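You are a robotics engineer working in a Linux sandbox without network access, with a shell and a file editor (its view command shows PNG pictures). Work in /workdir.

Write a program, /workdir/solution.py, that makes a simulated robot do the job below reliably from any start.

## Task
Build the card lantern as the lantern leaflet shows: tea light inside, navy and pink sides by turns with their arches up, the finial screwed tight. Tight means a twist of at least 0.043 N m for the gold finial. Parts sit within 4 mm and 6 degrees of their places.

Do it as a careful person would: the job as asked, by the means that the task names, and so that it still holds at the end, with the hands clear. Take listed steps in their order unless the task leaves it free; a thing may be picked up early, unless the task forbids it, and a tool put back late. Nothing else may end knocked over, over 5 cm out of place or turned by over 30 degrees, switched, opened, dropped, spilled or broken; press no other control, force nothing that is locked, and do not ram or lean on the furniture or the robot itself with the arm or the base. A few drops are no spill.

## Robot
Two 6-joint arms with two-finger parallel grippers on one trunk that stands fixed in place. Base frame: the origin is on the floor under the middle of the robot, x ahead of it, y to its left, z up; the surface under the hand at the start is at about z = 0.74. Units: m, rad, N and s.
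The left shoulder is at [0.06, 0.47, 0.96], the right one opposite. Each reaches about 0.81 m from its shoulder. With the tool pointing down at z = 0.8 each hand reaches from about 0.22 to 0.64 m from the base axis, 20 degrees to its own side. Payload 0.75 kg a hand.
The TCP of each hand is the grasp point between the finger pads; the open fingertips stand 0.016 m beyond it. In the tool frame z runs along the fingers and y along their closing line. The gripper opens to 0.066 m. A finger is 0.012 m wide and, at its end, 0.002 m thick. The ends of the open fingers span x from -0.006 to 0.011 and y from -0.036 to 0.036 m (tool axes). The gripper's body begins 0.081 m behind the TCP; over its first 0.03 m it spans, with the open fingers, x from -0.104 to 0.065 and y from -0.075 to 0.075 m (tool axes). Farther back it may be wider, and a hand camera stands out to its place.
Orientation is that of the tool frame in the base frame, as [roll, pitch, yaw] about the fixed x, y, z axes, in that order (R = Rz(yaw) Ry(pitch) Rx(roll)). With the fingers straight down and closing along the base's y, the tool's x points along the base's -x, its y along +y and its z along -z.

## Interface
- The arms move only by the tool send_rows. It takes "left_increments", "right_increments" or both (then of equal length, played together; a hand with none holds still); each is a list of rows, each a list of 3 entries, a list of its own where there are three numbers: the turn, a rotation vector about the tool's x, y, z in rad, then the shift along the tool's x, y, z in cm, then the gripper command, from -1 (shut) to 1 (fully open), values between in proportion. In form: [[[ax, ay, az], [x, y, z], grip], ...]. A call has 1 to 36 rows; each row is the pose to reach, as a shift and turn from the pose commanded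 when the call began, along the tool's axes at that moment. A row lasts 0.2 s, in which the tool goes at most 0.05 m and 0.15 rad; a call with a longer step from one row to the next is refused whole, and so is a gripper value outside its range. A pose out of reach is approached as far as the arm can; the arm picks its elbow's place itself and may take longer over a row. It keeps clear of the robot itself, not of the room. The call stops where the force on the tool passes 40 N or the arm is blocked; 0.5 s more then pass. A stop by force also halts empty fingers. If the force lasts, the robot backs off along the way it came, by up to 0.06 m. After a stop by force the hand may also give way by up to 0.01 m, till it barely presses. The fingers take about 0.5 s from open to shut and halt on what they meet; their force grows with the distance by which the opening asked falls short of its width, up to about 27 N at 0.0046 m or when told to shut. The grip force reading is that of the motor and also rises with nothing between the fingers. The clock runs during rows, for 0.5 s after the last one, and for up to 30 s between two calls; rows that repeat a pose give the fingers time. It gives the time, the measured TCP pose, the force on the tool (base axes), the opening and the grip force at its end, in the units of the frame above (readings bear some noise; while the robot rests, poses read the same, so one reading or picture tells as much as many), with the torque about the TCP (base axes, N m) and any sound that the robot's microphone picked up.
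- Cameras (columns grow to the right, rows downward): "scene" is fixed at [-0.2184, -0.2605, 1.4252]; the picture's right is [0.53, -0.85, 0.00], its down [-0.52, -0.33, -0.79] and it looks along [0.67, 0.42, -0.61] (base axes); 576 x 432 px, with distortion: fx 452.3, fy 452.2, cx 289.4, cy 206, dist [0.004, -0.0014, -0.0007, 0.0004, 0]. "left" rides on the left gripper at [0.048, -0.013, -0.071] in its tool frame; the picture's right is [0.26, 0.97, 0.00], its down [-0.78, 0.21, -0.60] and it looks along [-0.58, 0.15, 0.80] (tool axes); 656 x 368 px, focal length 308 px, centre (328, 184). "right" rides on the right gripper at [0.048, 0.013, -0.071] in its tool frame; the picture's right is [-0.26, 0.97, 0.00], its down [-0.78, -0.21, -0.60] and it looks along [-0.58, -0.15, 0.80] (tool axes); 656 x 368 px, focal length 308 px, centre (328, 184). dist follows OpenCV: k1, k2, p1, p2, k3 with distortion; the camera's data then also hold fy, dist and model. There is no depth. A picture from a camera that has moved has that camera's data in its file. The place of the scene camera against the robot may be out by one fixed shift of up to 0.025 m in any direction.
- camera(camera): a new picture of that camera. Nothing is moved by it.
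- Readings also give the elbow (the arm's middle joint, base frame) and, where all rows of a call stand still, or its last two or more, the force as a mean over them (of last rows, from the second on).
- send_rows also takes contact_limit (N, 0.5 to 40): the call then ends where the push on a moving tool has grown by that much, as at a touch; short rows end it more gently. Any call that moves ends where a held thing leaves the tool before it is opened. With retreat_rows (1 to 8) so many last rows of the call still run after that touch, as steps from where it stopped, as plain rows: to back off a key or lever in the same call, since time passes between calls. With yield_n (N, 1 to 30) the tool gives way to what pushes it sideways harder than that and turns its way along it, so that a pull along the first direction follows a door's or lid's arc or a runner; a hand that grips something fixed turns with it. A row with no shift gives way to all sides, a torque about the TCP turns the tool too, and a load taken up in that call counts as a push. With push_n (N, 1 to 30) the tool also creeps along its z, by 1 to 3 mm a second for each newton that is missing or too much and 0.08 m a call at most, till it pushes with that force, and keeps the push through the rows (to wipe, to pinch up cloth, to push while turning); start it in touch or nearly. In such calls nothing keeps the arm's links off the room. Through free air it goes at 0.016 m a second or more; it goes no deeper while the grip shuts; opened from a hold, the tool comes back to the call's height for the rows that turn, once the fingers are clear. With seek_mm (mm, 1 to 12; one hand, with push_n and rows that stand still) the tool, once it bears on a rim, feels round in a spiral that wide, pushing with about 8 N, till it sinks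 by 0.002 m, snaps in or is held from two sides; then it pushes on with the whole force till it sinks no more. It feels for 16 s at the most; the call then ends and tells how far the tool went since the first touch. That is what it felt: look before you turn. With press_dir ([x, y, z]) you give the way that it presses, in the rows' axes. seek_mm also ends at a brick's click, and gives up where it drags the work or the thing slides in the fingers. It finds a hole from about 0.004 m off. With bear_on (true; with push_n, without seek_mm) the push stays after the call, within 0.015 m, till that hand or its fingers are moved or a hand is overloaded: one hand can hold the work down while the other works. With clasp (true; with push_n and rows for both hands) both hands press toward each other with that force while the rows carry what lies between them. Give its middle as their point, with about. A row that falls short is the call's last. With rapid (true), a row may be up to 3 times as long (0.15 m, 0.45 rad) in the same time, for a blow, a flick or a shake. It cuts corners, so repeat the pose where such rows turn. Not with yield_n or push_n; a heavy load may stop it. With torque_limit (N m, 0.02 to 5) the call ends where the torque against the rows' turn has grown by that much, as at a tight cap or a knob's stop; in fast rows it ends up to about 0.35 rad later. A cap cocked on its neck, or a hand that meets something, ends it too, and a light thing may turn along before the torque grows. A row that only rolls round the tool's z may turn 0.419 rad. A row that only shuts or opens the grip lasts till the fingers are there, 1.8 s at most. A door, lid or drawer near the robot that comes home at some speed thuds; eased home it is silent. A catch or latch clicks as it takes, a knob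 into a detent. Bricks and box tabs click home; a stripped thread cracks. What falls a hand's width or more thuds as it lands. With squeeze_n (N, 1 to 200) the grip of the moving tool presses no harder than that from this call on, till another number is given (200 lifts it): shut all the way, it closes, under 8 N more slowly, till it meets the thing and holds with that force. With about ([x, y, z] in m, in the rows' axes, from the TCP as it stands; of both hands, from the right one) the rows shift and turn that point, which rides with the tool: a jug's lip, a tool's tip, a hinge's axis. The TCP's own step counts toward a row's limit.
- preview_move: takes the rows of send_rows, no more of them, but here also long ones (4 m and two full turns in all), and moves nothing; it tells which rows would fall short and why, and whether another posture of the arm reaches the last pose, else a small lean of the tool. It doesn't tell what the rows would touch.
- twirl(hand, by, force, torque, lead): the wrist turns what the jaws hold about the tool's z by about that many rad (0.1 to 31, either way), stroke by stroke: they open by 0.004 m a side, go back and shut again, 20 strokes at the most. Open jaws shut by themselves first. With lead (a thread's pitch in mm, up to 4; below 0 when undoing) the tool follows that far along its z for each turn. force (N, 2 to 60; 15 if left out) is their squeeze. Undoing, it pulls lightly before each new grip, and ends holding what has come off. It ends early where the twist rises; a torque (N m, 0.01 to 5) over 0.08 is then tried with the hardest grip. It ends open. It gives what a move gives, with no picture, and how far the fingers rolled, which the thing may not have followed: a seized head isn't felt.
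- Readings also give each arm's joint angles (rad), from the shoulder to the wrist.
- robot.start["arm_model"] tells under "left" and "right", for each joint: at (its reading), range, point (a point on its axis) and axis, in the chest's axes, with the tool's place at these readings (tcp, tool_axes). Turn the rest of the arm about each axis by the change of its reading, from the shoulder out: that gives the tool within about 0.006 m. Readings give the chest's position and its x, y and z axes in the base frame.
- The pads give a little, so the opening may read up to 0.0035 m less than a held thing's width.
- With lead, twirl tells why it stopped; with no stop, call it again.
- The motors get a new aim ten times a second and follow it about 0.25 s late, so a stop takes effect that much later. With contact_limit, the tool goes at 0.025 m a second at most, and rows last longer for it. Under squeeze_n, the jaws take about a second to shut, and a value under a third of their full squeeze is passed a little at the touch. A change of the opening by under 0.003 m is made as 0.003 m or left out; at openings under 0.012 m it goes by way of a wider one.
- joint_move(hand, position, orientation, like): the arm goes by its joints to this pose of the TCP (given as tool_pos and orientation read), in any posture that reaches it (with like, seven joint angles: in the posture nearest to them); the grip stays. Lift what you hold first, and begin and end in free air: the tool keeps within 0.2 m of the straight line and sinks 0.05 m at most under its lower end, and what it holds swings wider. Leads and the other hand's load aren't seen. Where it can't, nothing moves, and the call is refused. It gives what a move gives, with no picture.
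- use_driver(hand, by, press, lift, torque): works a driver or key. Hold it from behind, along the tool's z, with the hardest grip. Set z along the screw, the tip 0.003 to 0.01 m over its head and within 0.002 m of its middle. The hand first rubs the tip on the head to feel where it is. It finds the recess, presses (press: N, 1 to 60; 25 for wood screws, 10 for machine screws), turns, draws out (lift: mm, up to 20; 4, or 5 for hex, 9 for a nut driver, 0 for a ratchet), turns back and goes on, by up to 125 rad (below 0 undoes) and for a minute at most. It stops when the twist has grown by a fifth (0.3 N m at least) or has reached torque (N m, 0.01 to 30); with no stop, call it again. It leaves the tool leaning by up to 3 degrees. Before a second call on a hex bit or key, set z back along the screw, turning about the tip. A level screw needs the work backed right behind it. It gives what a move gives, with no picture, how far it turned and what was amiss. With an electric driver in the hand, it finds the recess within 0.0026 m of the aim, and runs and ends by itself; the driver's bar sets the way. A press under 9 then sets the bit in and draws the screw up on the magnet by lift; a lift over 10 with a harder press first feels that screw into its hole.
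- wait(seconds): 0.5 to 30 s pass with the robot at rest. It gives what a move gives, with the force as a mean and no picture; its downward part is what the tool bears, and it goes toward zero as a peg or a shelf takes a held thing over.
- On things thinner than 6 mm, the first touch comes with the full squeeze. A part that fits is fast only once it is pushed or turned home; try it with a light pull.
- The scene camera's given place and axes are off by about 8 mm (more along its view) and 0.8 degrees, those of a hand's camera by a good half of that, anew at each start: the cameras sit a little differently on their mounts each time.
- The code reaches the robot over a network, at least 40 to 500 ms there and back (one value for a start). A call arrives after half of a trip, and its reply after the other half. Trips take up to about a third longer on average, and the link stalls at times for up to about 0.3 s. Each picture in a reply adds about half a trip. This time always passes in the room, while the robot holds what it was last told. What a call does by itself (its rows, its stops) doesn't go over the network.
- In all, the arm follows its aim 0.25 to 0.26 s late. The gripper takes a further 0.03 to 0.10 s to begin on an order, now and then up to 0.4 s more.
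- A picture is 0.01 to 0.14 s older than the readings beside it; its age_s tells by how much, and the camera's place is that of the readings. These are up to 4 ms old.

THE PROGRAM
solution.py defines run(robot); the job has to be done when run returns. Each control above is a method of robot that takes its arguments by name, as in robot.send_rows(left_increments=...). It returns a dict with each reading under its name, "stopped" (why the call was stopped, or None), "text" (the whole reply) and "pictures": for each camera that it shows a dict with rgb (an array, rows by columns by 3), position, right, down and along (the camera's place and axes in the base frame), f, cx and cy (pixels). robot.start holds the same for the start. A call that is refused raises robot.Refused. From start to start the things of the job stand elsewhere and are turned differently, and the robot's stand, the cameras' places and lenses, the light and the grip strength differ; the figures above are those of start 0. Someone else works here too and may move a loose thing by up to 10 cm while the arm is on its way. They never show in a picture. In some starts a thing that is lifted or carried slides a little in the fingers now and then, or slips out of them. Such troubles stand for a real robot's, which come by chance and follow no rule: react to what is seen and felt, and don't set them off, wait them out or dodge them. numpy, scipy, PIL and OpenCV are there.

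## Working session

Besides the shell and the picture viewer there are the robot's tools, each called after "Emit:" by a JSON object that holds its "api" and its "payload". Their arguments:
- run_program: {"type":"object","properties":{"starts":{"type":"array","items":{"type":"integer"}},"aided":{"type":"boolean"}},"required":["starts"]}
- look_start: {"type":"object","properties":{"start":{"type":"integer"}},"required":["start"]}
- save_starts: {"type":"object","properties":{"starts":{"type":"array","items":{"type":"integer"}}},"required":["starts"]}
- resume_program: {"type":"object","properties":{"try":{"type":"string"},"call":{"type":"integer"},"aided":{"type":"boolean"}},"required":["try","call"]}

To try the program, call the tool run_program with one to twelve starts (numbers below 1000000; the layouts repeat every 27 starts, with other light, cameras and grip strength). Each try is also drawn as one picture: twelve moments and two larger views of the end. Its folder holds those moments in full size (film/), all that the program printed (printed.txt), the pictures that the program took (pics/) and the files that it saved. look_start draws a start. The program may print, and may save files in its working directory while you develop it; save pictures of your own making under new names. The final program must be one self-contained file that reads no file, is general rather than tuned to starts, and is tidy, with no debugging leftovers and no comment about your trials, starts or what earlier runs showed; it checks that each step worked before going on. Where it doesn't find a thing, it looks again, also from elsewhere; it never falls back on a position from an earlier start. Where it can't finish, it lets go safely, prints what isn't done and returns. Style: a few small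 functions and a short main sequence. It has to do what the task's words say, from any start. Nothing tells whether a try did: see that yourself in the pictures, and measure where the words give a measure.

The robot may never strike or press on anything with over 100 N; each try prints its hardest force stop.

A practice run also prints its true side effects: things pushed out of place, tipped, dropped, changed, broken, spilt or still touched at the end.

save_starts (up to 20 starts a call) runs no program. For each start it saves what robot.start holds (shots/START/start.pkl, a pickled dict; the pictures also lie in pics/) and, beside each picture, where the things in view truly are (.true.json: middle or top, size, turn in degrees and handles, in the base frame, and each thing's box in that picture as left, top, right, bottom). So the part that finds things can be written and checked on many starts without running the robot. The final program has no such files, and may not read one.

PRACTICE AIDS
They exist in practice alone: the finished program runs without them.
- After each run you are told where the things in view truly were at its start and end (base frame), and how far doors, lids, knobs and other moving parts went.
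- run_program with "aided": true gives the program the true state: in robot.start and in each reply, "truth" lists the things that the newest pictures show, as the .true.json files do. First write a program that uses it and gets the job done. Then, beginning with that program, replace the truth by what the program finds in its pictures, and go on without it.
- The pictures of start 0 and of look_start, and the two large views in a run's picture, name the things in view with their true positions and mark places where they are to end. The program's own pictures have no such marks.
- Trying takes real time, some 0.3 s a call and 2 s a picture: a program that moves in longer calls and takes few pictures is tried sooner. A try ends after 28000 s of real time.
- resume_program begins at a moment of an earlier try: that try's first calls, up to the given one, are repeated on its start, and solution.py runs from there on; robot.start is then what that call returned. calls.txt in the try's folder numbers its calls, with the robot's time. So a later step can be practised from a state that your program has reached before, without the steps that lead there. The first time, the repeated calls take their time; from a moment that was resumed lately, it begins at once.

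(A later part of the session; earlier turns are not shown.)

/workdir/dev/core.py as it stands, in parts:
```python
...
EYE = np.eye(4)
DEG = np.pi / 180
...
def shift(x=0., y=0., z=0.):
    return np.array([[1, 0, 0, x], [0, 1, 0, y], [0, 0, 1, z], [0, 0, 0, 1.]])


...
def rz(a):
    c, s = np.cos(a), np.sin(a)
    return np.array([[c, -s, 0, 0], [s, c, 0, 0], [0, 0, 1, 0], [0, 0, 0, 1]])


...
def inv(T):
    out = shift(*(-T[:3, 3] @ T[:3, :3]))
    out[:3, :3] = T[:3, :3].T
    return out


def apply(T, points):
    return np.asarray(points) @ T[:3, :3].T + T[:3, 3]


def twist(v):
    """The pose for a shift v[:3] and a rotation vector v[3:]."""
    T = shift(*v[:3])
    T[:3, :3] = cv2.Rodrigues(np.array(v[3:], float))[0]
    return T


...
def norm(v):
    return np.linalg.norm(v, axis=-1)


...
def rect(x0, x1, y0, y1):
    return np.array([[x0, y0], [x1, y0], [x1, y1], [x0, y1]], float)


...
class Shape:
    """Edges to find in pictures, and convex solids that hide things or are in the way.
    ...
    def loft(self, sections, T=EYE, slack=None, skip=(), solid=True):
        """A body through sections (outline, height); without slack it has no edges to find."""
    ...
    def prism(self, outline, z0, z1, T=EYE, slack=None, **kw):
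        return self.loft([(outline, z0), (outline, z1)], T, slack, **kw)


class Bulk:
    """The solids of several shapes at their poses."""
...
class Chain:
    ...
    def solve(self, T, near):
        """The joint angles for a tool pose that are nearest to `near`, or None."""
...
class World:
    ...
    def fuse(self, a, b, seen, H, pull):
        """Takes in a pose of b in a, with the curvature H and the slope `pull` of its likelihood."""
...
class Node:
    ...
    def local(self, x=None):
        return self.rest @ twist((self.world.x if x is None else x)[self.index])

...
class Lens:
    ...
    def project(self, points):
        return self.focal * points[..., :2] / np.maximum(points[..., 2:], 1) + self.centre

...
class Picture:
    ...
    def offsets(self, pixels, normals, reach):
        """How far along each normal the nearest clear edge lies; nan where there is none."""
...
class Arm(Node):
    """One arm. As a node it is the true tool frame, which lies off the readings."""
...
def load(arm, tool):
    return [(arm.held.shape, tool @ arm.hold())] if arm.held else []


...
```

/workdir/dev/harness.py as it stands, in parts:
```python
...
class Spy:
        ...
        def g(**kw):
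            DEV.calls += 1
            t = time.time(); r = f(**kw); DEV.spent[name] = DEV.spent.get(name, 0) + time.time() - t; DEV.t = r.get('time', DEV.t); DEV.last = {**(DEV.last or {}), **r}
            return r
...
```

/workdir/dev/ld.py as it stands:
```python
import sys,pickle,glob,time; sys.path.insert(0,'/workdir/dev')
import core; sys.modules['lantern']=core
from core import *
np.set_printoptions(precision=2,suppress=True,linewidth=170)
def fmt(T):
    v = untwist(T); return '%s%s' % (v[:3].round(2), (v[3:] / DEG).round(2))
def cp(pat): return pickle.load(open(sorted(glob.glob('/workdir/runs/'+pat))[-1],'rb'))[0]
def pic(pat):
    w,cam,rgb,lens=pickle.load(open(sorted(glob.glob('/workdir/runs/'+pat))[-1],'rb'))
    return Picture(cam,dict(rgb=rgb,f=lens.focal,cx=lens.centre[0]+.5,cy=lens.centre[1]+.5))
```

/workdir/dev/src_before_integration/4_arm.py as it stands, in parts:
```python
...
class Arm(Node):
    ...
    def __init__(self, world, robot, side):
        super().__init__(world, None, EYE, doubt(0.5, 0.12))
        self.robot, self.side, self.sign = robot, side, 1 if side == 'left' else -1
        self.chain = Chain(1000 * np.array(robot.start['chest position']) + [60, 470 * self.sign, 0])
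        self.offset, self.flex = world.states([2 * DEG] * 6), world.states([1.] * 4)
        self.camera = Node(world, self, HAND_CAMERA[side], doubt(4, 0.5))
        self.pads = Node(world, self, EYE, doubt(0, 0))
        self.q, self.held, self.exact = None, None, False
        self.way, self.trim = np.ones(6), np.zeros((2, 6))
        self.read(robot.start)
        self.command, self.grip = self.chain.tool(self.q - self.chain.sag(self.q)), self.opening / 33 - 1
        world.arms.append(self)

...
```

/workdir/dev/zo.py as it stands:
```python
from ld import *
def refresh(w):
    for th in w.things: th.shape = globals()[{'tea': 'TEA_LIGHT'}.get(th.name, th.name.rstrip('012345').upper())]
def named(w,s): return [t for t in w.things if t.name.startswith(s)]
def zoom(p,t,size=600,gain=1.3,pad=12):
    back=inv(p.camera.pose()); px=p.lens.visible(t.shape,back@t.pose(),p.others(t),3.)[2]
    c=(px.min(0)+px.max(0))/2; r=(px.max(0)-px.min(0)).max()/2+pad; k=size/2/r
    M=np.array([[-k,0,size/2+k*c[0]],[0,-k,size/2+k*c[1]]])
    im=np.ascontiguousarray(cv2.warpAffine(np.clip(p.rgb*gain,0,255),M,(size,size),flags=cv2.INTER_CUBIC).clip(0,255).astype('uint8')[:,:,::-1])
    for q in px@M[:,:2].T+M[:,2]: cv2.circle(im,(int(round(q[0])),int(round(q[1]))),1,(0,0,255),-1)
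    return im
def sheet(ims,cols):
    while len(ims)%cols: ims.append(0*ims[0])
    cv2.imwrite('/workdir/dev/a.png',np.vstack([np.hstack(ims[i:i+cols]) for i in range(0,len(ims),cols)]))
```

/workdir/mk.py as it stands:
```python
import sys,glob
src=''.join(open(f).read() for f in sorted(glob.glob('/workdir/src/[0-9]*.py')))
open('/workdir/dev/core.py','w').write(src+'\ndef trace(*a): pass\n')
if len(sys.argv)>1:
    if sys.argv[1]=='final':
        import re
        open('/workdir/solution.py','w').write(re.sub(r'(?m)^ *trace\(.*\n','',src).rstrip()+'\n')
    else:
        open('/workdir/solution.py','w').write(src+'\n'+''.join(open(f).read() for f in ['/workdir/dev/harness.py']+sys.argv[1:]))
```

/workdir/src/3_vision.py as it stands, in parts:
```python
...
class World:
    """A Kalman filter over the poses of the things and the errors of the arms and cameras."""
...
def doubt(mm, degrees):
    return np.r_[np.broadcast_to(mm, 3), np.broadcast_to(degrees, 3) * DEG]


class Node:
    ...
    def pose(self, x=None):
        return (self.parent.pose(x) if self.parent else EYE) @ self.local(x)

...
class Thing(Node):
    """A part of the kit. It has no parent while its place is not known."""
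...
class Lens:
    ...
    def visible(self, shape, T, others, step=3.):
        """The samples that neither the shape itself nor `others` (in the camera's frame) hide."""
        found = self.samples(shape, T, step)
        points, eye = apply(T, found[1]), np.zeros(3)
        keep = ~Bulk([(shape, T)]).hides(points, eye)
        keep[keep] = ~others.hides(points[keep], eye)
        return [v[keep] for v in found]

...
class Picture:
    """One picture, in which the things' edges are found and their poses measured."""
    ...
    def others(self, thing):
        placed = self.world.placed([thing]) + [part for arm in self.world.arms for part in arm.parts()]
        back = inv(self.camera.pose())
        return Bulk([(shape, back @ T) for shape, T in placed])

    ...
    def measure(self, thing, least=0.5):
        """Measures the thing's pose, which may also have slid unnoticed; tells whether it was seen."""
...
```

View /workdir/dev/a.png

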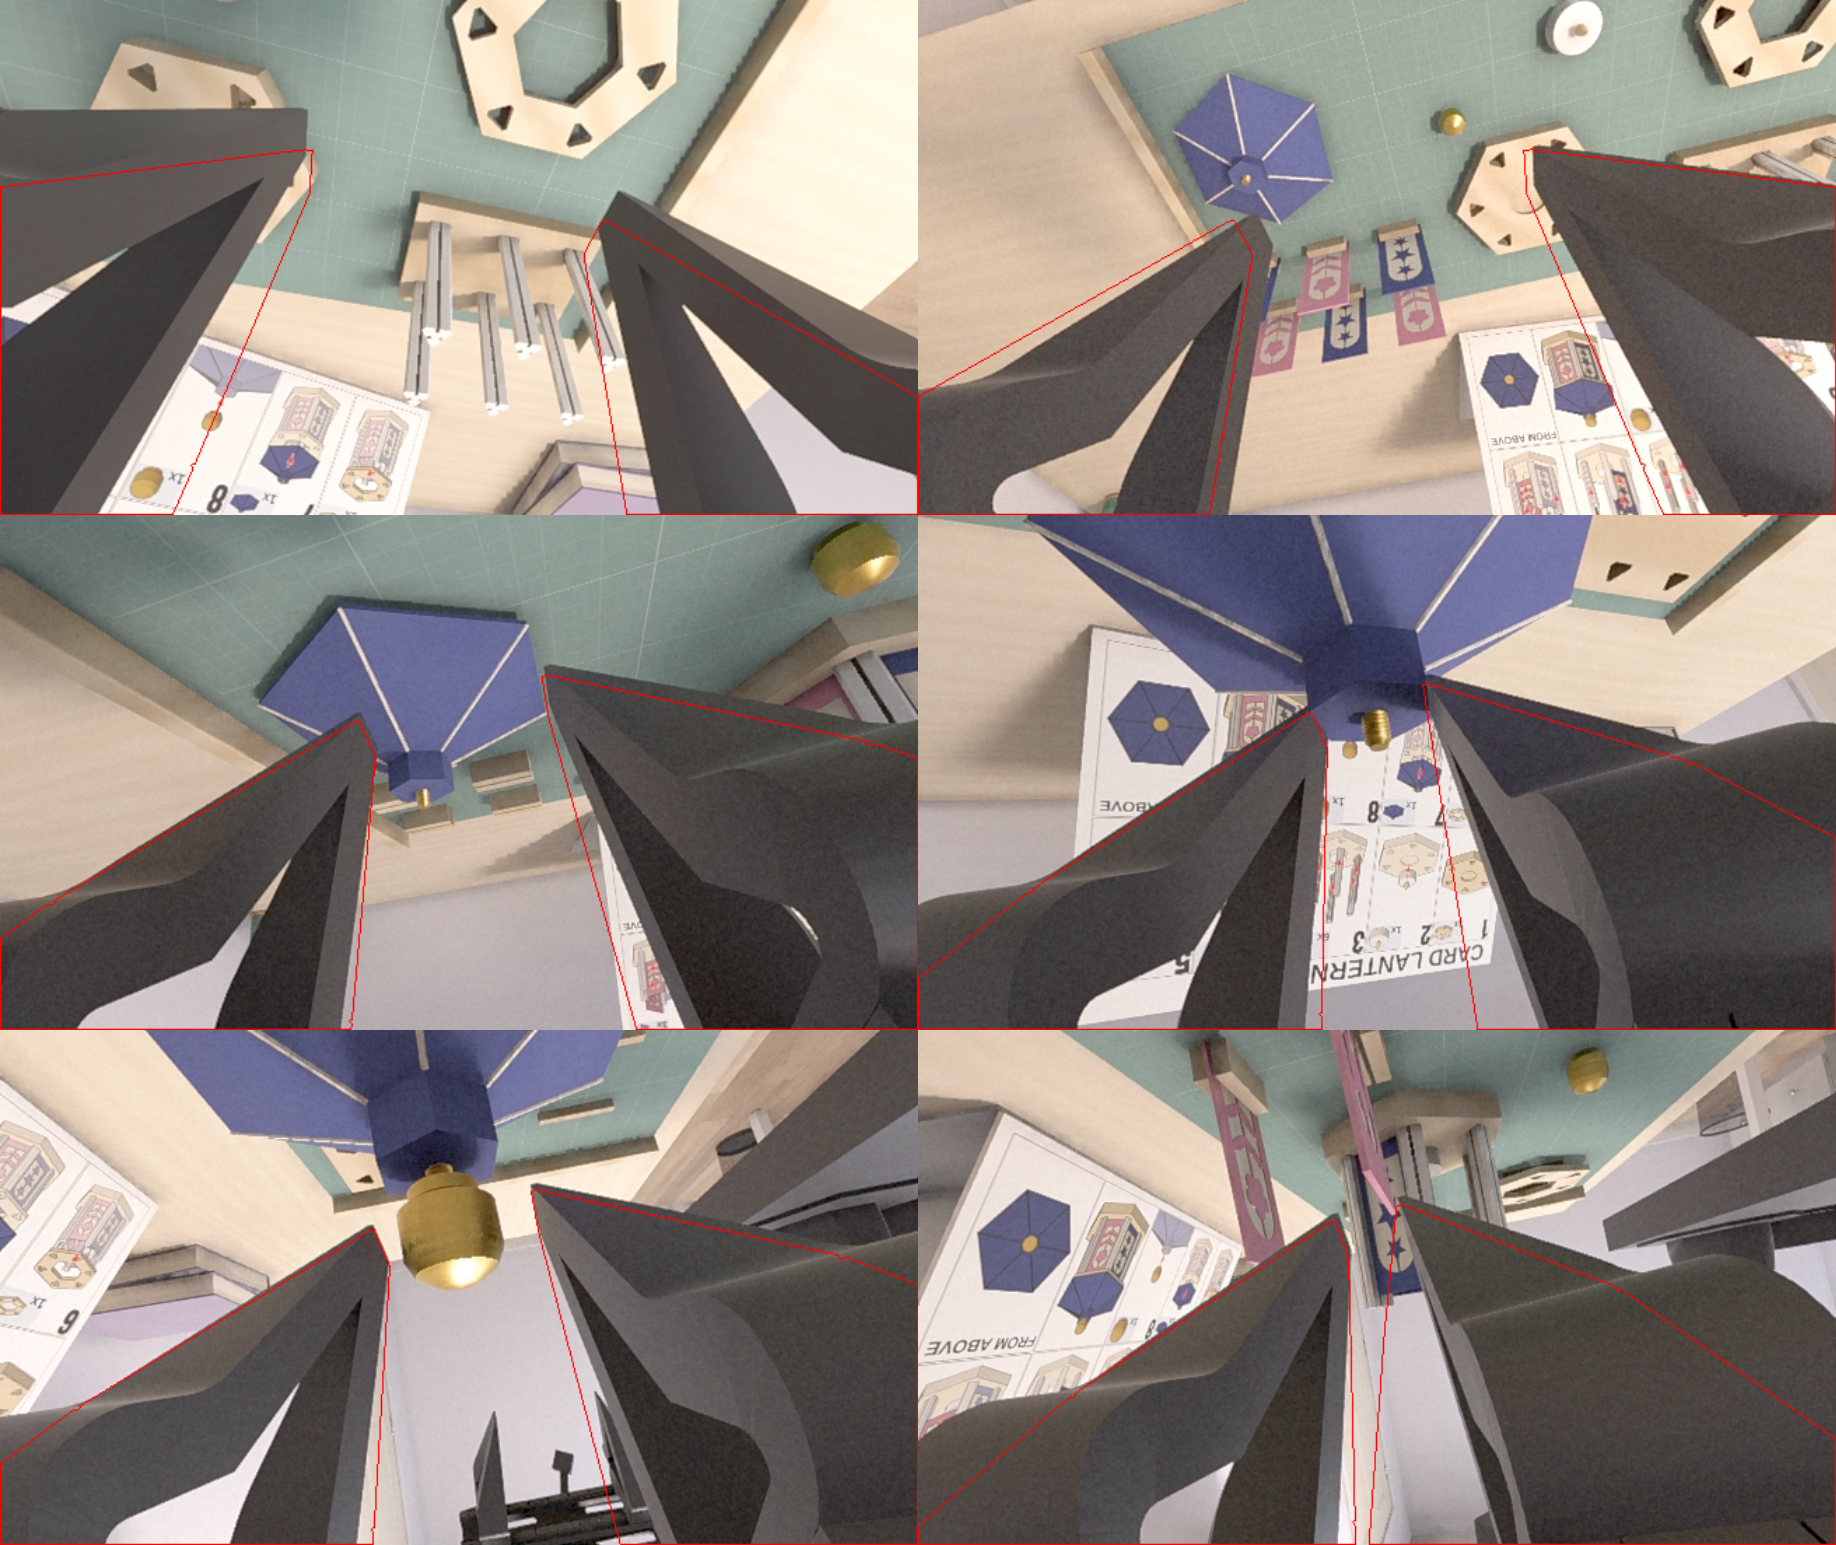

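```bash
cd /workdir && cat > dev/t14.py <<'E'
from zo import *
import json,core
def tips(opening,w0=5.5,w1=17.3,t0=2.,t1=23.,zt=16.,zc=-15):
    s=Shape(); f=(zt-zc)/(zt+40)
    for R in(EYE,rz(np.pi)):
        s.loft([(rect(-(w0+(w1-w0)*f),w0+(w1-w0)*f,0,t0+(t1-t0)*f),zc),(rect(-w0,w0,0,t0),zt)],R@shift(y=opening/2),slack=.2,skip=[0])
    s.edges[:,12]=True
    return s
if __name__=='__main__':
  ims=[]; res=[]
  for s in range(27):
    d=pickle.load(open(f'/workdir/shots/{s}/start.pkl','rb'))
    class Rb: start=d
    for c in (0,1):
        w=World(); arms=[Arm(w,Rb,x) for x in('left','right')]; a=arms[c]
        p=Picture(a.camera,d['pictures'][a.side])
        t=Thing(w,'tips',tips(a.opening),a,EYE,doubt(.2,.1))
        p.others=lambda th:Bulk([(Shape().prism(rect(0,1,0,1),-9,-8),EYE)])
        share,fit=p.fit(t); p.measure(t,.2)
        res.append([share,*(w.x[a.camera.index]/doubt(1,1))]); print(s,a.side,np.round(res[-1],2),(np.sqrt(np.diag(w.P))[a.camera.index]/doubt(1,1)))
        if s in(7,14,3):
            im=cv2.resize((255*(p.rgb/255)**.6).astype('uint8')[20:260,100:560,::-1],None,fx=2,fy=2,interpolation=cv2.INTER_CUBIC)
            for q in p.lens.visible(t.shape,inv(a.camera.pose())@t.pose(),p.others(t),4.)[2]: cv2.circle(im,(int(2*(q[0]-100)+1),int(2*(q[1]-20)+1)),1,(0,0,255),-1)
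            ims.append(im)
  res=np.array(res); print(res[::2].mean(0),res[1::2].mean(0),res.std(0)); sheet(ims,2)
E
cd dev && python t14.py | tail -24
```

```text
15 right [ 0.6   1.6  -3.27  0.37  0.11  0.1  -0.34] [0.88 0.77 0.49 0.44 0.46 0.21]
16 left [ 0.68 -2.44  4.11  4.58 -0.02 -0.02 -0.26] [0.9  0.69 0.56 0.42 0.47 0.23]
16 right [ 0.45 -2.23 -1.47  2.78  0.08 -0.07 -0.09] [0.89 0.81 0.74 0.45 0.47 0.23]
17 left [ 0.55  0.31 -1.73 -1.17  0.   -0.02  0.07] [0.91 0.73 0.62 0.41 0.47 0.2 ]
17 right [ 0.71  0.37  0.44  5.89 -0.01 -0.01  0.19] [0.84 0.69 0.55 0.41 0.46 0.21]
18 left [ 0.71 -0.33  4.61  3.94 -0.05  0.06 -0.17] [0.85 0.71 0.55 0.41 0.45 0.21]
18 right [ 0.49  2.92  0.64 -1.31  0.06  0.08 -0.1 ] [0.94 0.75 0.5  0.42 0.47 0.21]
19 left [ 0.71 -4.37  4.15  3.36 -0.03 -0.1  -0.09] [0.83 0.7  0.44 0.42 0.44 0.21]
19 right [ 0.59  1.71  4.28  3.1  -0.02 -0.01  0.11] [0.89 0.72 0.46 0.42 0.46 0.21]
20 left [ 0.5   0.82  5.84  6.61 -0.07  0.07 -0.2 ] [0.89 0.76 0.75 0.44 0.46 0.23]
20 right [ 0.57  2.35  4.87  2.25 -0.05  0.01  0.29] [0.85 0.77 0.68 0.43 0.45 0.22]
21 left [ 0.55 -0.48  5.4   1.67 -0.21 -0.05 -0.  ] [0.86 0.74 0.46 0.42 0.44 0.2 ]
21 right [ 0.54  3.62  4.21  1.26 -0.01  0.06  0.13] [0.92 0.75 0.55 0.42 0.47 0.21]
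22 left [ 0.66 -1.75  1.1  11.52  0.04 -0.07  0.02] [0.82 0.68 0.42 0.43 0.46 0.21]
22 right [ 0.62  5.05  5.7   3.05 -0.05  0.07  0.17] [0.88 0.74 0.49 0.42 0.46 0.21]
23 left [ 0.61  4.08  2.21  4.1   0.05  0.21 -0.37] [0.85 0.74 0.51 0.44 0.45 0.22]
23 right [ 0.63  0.24  1.04 -6.62  0.05 -0.01 -0.09] [0.93 0.8  0.52 0.43 0.46 0.2 ]
24 left [ 0.7  -1.65  1.17 -2.44  0.04  0.03 -0.23] [0.88 0.75 0.49 0.41 0.45 0.2 ]
24 right [ 0.64  1.45  1.8   5.95 -0.09  0.05 -0.18] [0.84 0.73 0.56 0.42 0.45 0.21]
25 left [ 0.58 -0.24  2.58 13.56  0.02  0.03 -0.22] [0.79 0.69 0.57 0.43 0.45 0.21]
25 right [ 0.63 -0.69  1.84 -0.45  0.01 -0.02 -0.08] [0.87 0.78 0.66 0.43 0.45 0.21]
26 left [0.61 1.36 0.06 2.79 0.01 0.04 0.07] [0.87 0.71 0.61 0.41 0.46 0.2 ]
26 right [ 0.76 -0.94 -0.05 -1.78  0.02 -0.07  0.19] [0.88 0.79 0.68 0.43 0.46 0.21]
[ 0.64 -0.7   2.28  3.49 -0.02  0.01 -0.09] [ 0.63  1.28  1.82  1.64 -0.01  0.01  0.04] [0.08 2.7  2.68 4.66 0.08 0.08 0.18]
```

View /workdir/dev/a.png

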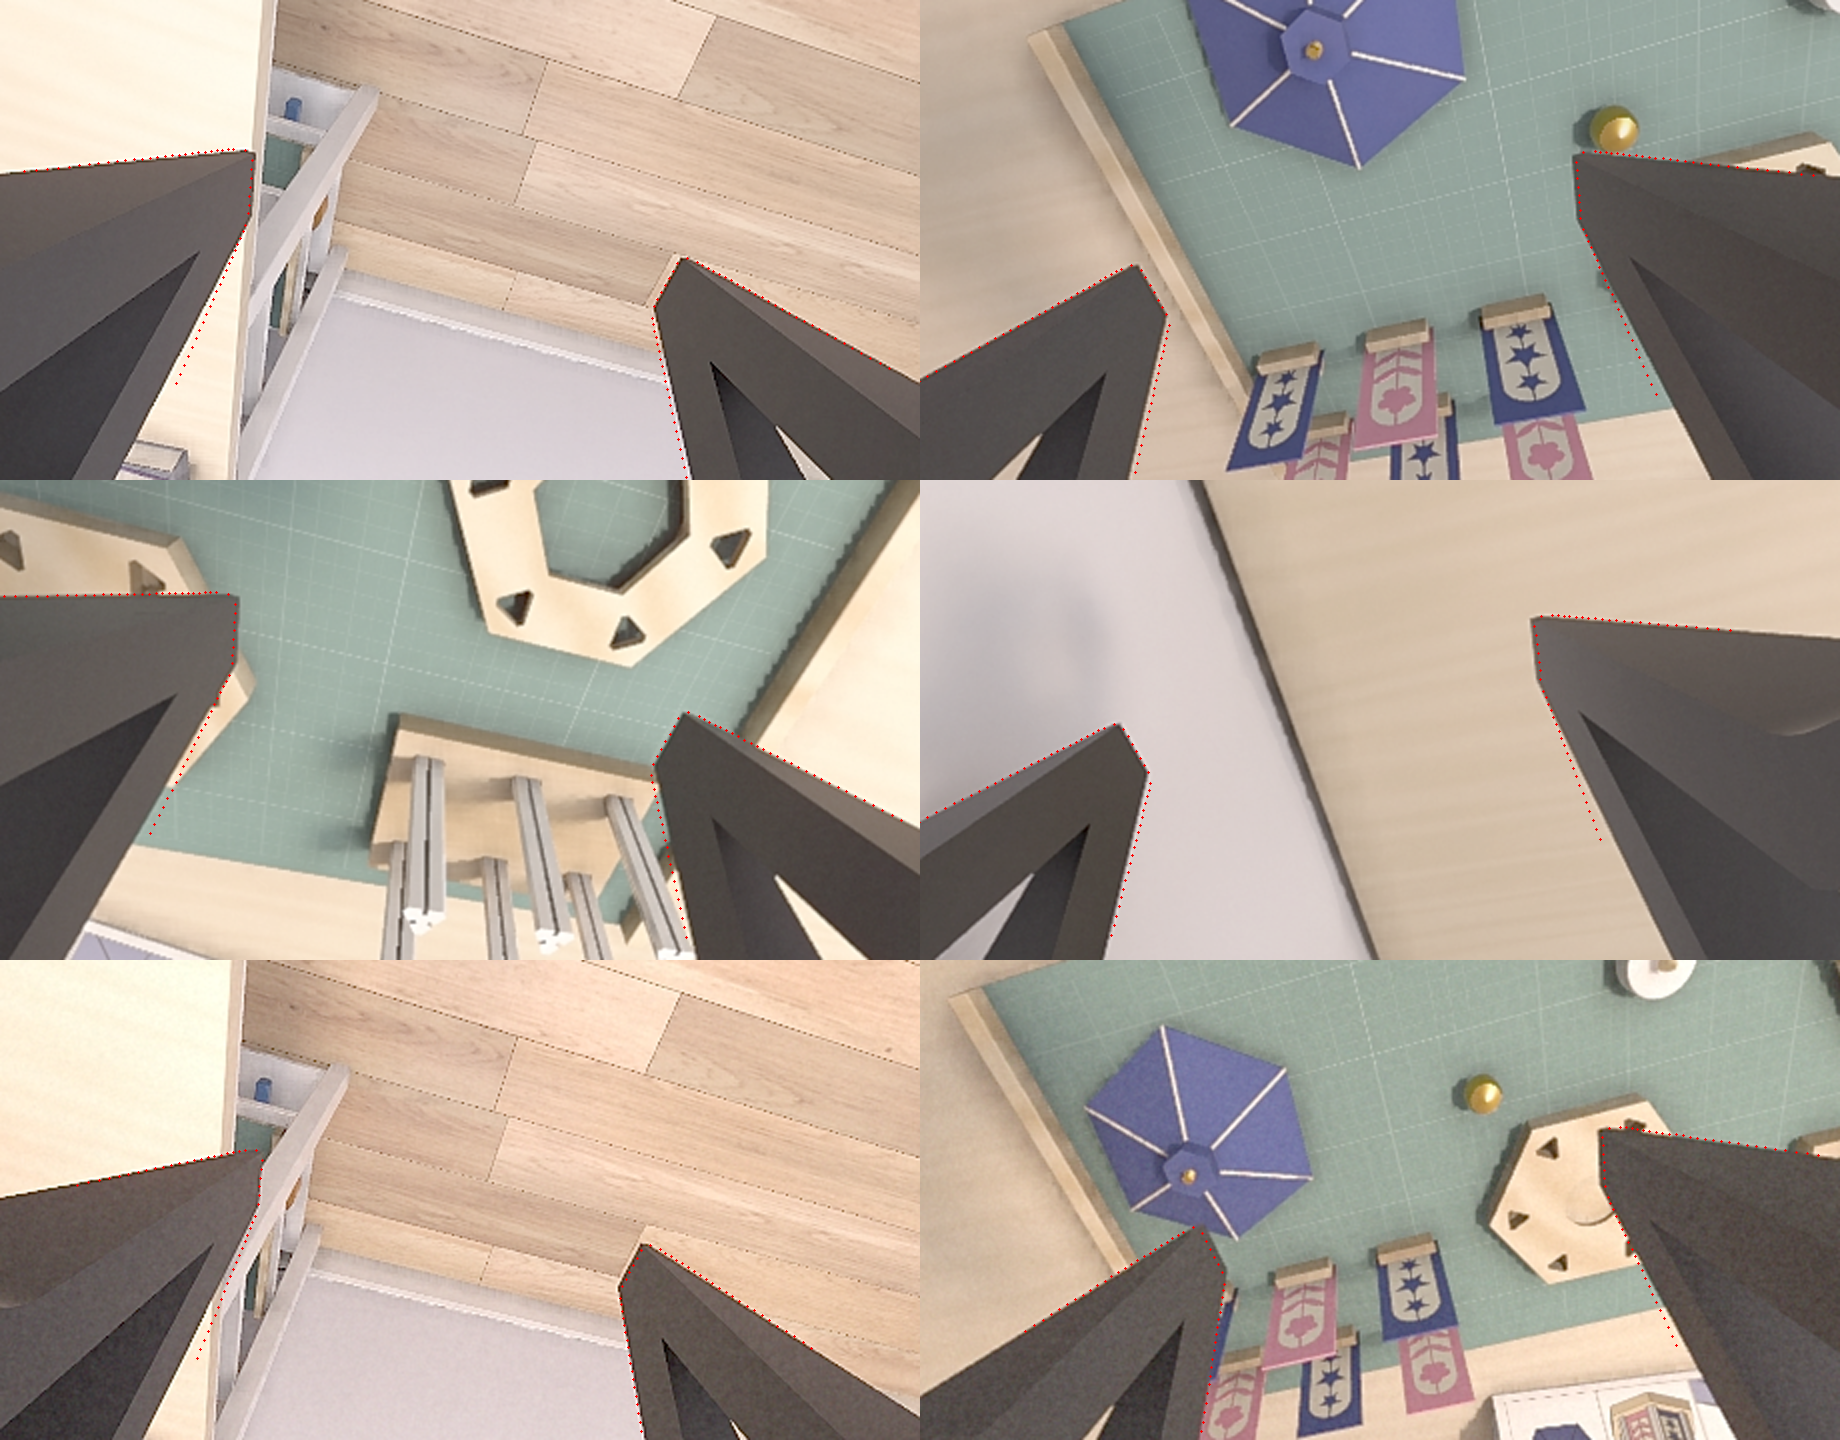

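```bash
cd /workdir && cat > dev/t15.py <<'E'
from zo import *
import core
from scipy.optimize import least_squares
ZC=-15
def tips(p,opening=65.9):
    xm0,xm1,xp0,xp1,t0,t1,zt,g0,g1=p; s=Shape()
    for m in(1,-1):
        ys=lambda a,b:sorted([m*(opening/2+a),m*(opening/2+b)])
        s.loft([(rect(-xm1,xp1,*ys(g1,t1)),ZC),(rect(-xm0,xp0,*ys(g0,t0)),zt)],EYE,slack=.2,skip=[0])
    s.edges[:,12]=True
    return s
pics=[]
for s in range(27):
    d=pickle.load(open(f'/workdir/shots/{s}/start.pkl','rb'))
    class Rb: start=d
    for c in (0,1): pics.append((Rb,c,None))
far=Bulk([(Shape().prism(rect(0,1,0,1),-9,-8),EYE)])
par=np.array([5.5,9.5,5.5,12,2,13.6,16,0,0.])
P_=[]
for Rb,c,_ in pics:
    w=World(); a=[Arm(w,Rb,x) for x in('left','right')][c]; p=Picture(a.camera,Rb.start['pictures'][a.side]); p.others=lambda th:far; P_.append((w,a,p,w.x.copy(),w.P.copy()))
for it in range(4):
    rows=[]; shares=[]; ms=[]
    sh=tips(par); dsh=[tips(par+1e-3*e) for e in np.eye(9)]
    N=np.zeros((9,9)); b=np.zeros(9)
    for w,a,p,x,P in P_:
        w.x,w.P=x.copy(),P.copy(); w.things=[]
        t=Thing(w,'tips',sh,a,EYE,doubt(.01,.01)); share,fit=p.fit(t); shares.append(share); w.fuse(a.camera,t,*fit); m=w.x[a.camera.index]; ms.append(m/doubt(1,1))
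        T=inv(a.camera.local()); e,pts,px,n=p.lens.visible(sh,T,far); off=p.offsets(px,n,3.5); ok=np.isfinite(off)
        e,pts,px,n,off=e[ok],pts[ok],px[ok],n[ok],off[ok]
        A,B=sh.edges[e,:3],sh.edges[e,3:6]; f=(norm(pts-A)/norm(B-A))[:,None]
        Jp=np.array([((p.lens.project(apply(T,d.edges[e,:3]*(1-f)+d.edges[e,3:6]*f))-px)*n).sum(1)/1e-3 for d in dsh]).T
        Jm=np.array([((p.lens.project(apply(inv(a.camera.rest@twist(m+1e-5*d)),pts))-px)*n).sum(1)/1e-5 for d in np.eye(6)]).T
        W=1/(1+(off/1.)**2)/.1**2/np.bincount(e)[e]
        J=np.c_[Jp,Jm]; H=J.T*W@J; g=J.T*W@off; S=np.diag(doubt(4.5,.5)**-2); H[9:,9:]+=S; g[9:]-=S@m
        K=H[:9,9:]@np.linalg.inv(H[9:,9:]); N+=H[:9,:9]-K@H[9:,:9]; b+=g[:9]-K@g[9:]
    ms=np.array(ms); print(np.mean(shares).round(2),np.min(shares).round(2),ms[::2].mean(0),ms[1::2].mean(0),ms.std(0))
    pr=np.diag(np.array([3,3,3,3,3,3,.1,.1,.1])**-2.); tgt=np.array([*par[:6],16,0,0])
    par=par+np.linalg.solve(N+pr,b+pr@(tgt-par)); print(par,np.sqrt(np.diag(np.linalg.inv(N+pr))))
print(ms[:4])
E
cd dev && python t15.py
```

```text
0.64 0.46 [-0.69  2.41  3.1  -0.01 -0.01 -0.13] [1.27 2.17 0.46 0.01 0.03 0.09] [2.7  2.64 4.87 0.07 0.09 0.21]
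[ 1.9   7.93  8.44 15.24  1.27 12.95 15.98 -0.31  0.35] [0.58 0.58 0.58 0.57 0.08 0.17 0.1  0.07 0.08]
0.75 0.5 [ 0.09  0.02  2.21  0.02 -0.01 -0.15] [ 0.53 -0.21 -0.53  0.03  0.03  0.12] [2.51 2.57 4.97 0.1  0.08 0.23]
[ 0.88  8.51  9.01 15.95  0.96 12.34 15.95 -0.59  0.66] [0.58 0.58 0.58 0.57 0.08 0.16 0.1  0.07 0.08]
0.81 0.5 [ 0.29 -0.56  2.57  0.01 -0.03 -0.16] [ 0.33 -0.78 -0.16  0.03  0.05  0.14] [2.48 2.54 4.96 0.1  0.09 0.25]
[ 0.51  8.92  9.28 16.29  0.77 11.87 15.92 -0.77  0.87] [0.58 0.58 0.58 0.57 0.08 0.16 0.1  0.07 0.08]
0.84 0.54 [ 0.37 -0.83  2.9   0.02 -0.03 -0.16] [ 0.25 -1.05  0.18  0.04  0.05  0.14] [2.47 2.52 4.93 0.1  0.09 0.25]
[ 0.39  9.05  9.38 16.43  0.69 11.63 15.9  -0.85  0.96] [0.58 0.58 0.58 0.57 0.08 0.16 0.1  0.07 0.08]
[[-5.17  1.81  5.22 -0.09 -0.17 -0.29]
 [-0.47 -1.27  1.8   0.03  0.01  0.43]
 [-1.32  0.2  -5.5   0.03 -0.04 -0.3 ]
 [-1.09 -5.45  2.07  0.18  0.06 -0.09]]
```

```bash
cd /workdir/dev && sed -i 's/doubt(4.5,.5)/doubt([2.5,2.5,5],.45)/; s/range(4):/range(8):/' t15.py && sed -i 's/HAND_CAMERA\[side\], doubt(4, 0.5)/HAND_CAMERA[side], doubt([2.6, 2.6, 5], 0.5)/' ../src/4_arm.py && (cd .. && python mk.py) && python t15.py | tail -10; python - <<'E'
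from ld import *
w=cp('036*/cp_low*'); sd=np.sqrt(np.diag(w.P))
for a in w.arms: print(w.x[a.camera.index]/doubt(1,1),sd[a.camera.index]/doubt(1,1),w.x[a.offset]/DEG,w.x[a.flex])
print(fmt(w.board.pose()))
E
```

```text
0.89 0.65 [ 0.16 -0.3   3.78  0.03 -0.02 -0.16] [ 0.41 -0.5   1.07  0.05  0.07  0.14] [2.3  2.39 4.93 0.17 0.16 0.25]
[ 1.25 10.25  8.51 15.49  0.6  11.72 15.88 -0.95  1.07] [0.4  0.4  0.39 0.39 0.08 0.15 0.1  0.07 0.07]
0.89 0.65 [ 0.16 -0.3   3.79  0.03 -0.02 -0.16] [ 0.41 -0.5   1.08  0.05  0.07  0.14] [2.3  2.39 4.93 0.17 0.16 0.25]
[ 1.25 10.25  8.51 15.49  0.59 11.72 15.88 -0.95  1.07] [0.4  0.4  0.39 0.39 0.08 0.15 0.1  0.07 0.07]
0.89 0.65 [ 0.16 -0.3   3.79  0.03 -0.02 -0.16] [ 0.41 -0.5   1.09  0.05  0.07  0.14] [2.3  2.39 4.93 0.17 0.16 0.25]
[ 1.25 10.25  8.5  15.49  0.6  11.71 15.88 -0.95  1.07] [0.4  0.4  0.39 0.39 0.08 0.15 0.1  0.07 0.07]
[[-5.    2.18  6.05 -0.18 -0.35 -0.33]
 [-0.26 -0.72  2.7   0.04 -0.    0.42]
 [-1.42  0.7  -4.59  0.02 -0.09 -0.3 ]
 [-0.86 -4.74  2.96  0.28  0.04 -0.1 ]]
[-5.64  2.    4.09 -0.7  -0.31 -0.29] [0.27 0.35 0.26 0.06 0.18 0.23] [-1.02  0.28 -0.4   2.55 -0.02  0.6 ] [ 0.01  0.05 -0.01  0.01]
[ 0.98  1.58 -0.25  0.07 -0.2   0.13] [0.33 0.41 0.3  0.07 0.19 0.25] [ 0.49  0.11  0.   -1.36 -0.3  -2.32] [-0.03  0.1  -0.1  -0.39]
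[501.18   8.69 751.01][-0.15  0.03 -0.25]
```

```bash
cd /workdir/dev && sed -i 's/\[3,3,3,3,3,3,.1,.1,.1\]/[3,3,3,3,3,3,.01,.01,3]/; s/tgt=np.array(\[\*par\[:6\],16,0,0\])/tgt=np.array([*par[:6],16,0,par[8]])/; s/par=np.array(\[5.5,9.5,5.5,12,2,13.6,16,0,0.\])/par=np.array([1.25,10.25,8.5,15.5,1.5,12.7,16,0,2.])/; s/range(8):/range(6):/' t15.py && python t15.py | tail -8
```

```text
0.93 0.77 [ 0.01  0.07  1.21 -0.01  0.01 -0.12] [ 0.57 -0.12 -1.58  0.02  0.04  0.11] [2.39 2.5  5.1  0.16 0.16 0.25]
[ 1.52 11.59  8.52 15.18  1.6  13.94 16.   -0.    2.57] [0.39 0.4  0.39 0.39 0.02 0.17 0.01 0.01 0.07]
0.93 0.77 [ 0.01  0.07  1.21 -0.01  0.01 -0.12] [ 0.57 -0.12 -1.58  0.02  0.04  0.11] [2.39 2.5  5.1  0.16 0.16 0.25]
[ 1.52 11.59  8.53 15.18  1.6  13.93 16.   -0.    2.57] [0.39 0.4  0.39 0.39 0.02 0.17 0.01 0.01 0.07]
[[-5.25  2.54  3.49 -0.26 -0.35 -0.28]
 [-0.08 -0.37  0.07 -0.   -0.05  0.38]
 [-1.69  1.07 -7.44 -0.03 -0.03 -0.25]
 [-0.7  -4.57  0.32  0.21 -0.   -0.14]]
```

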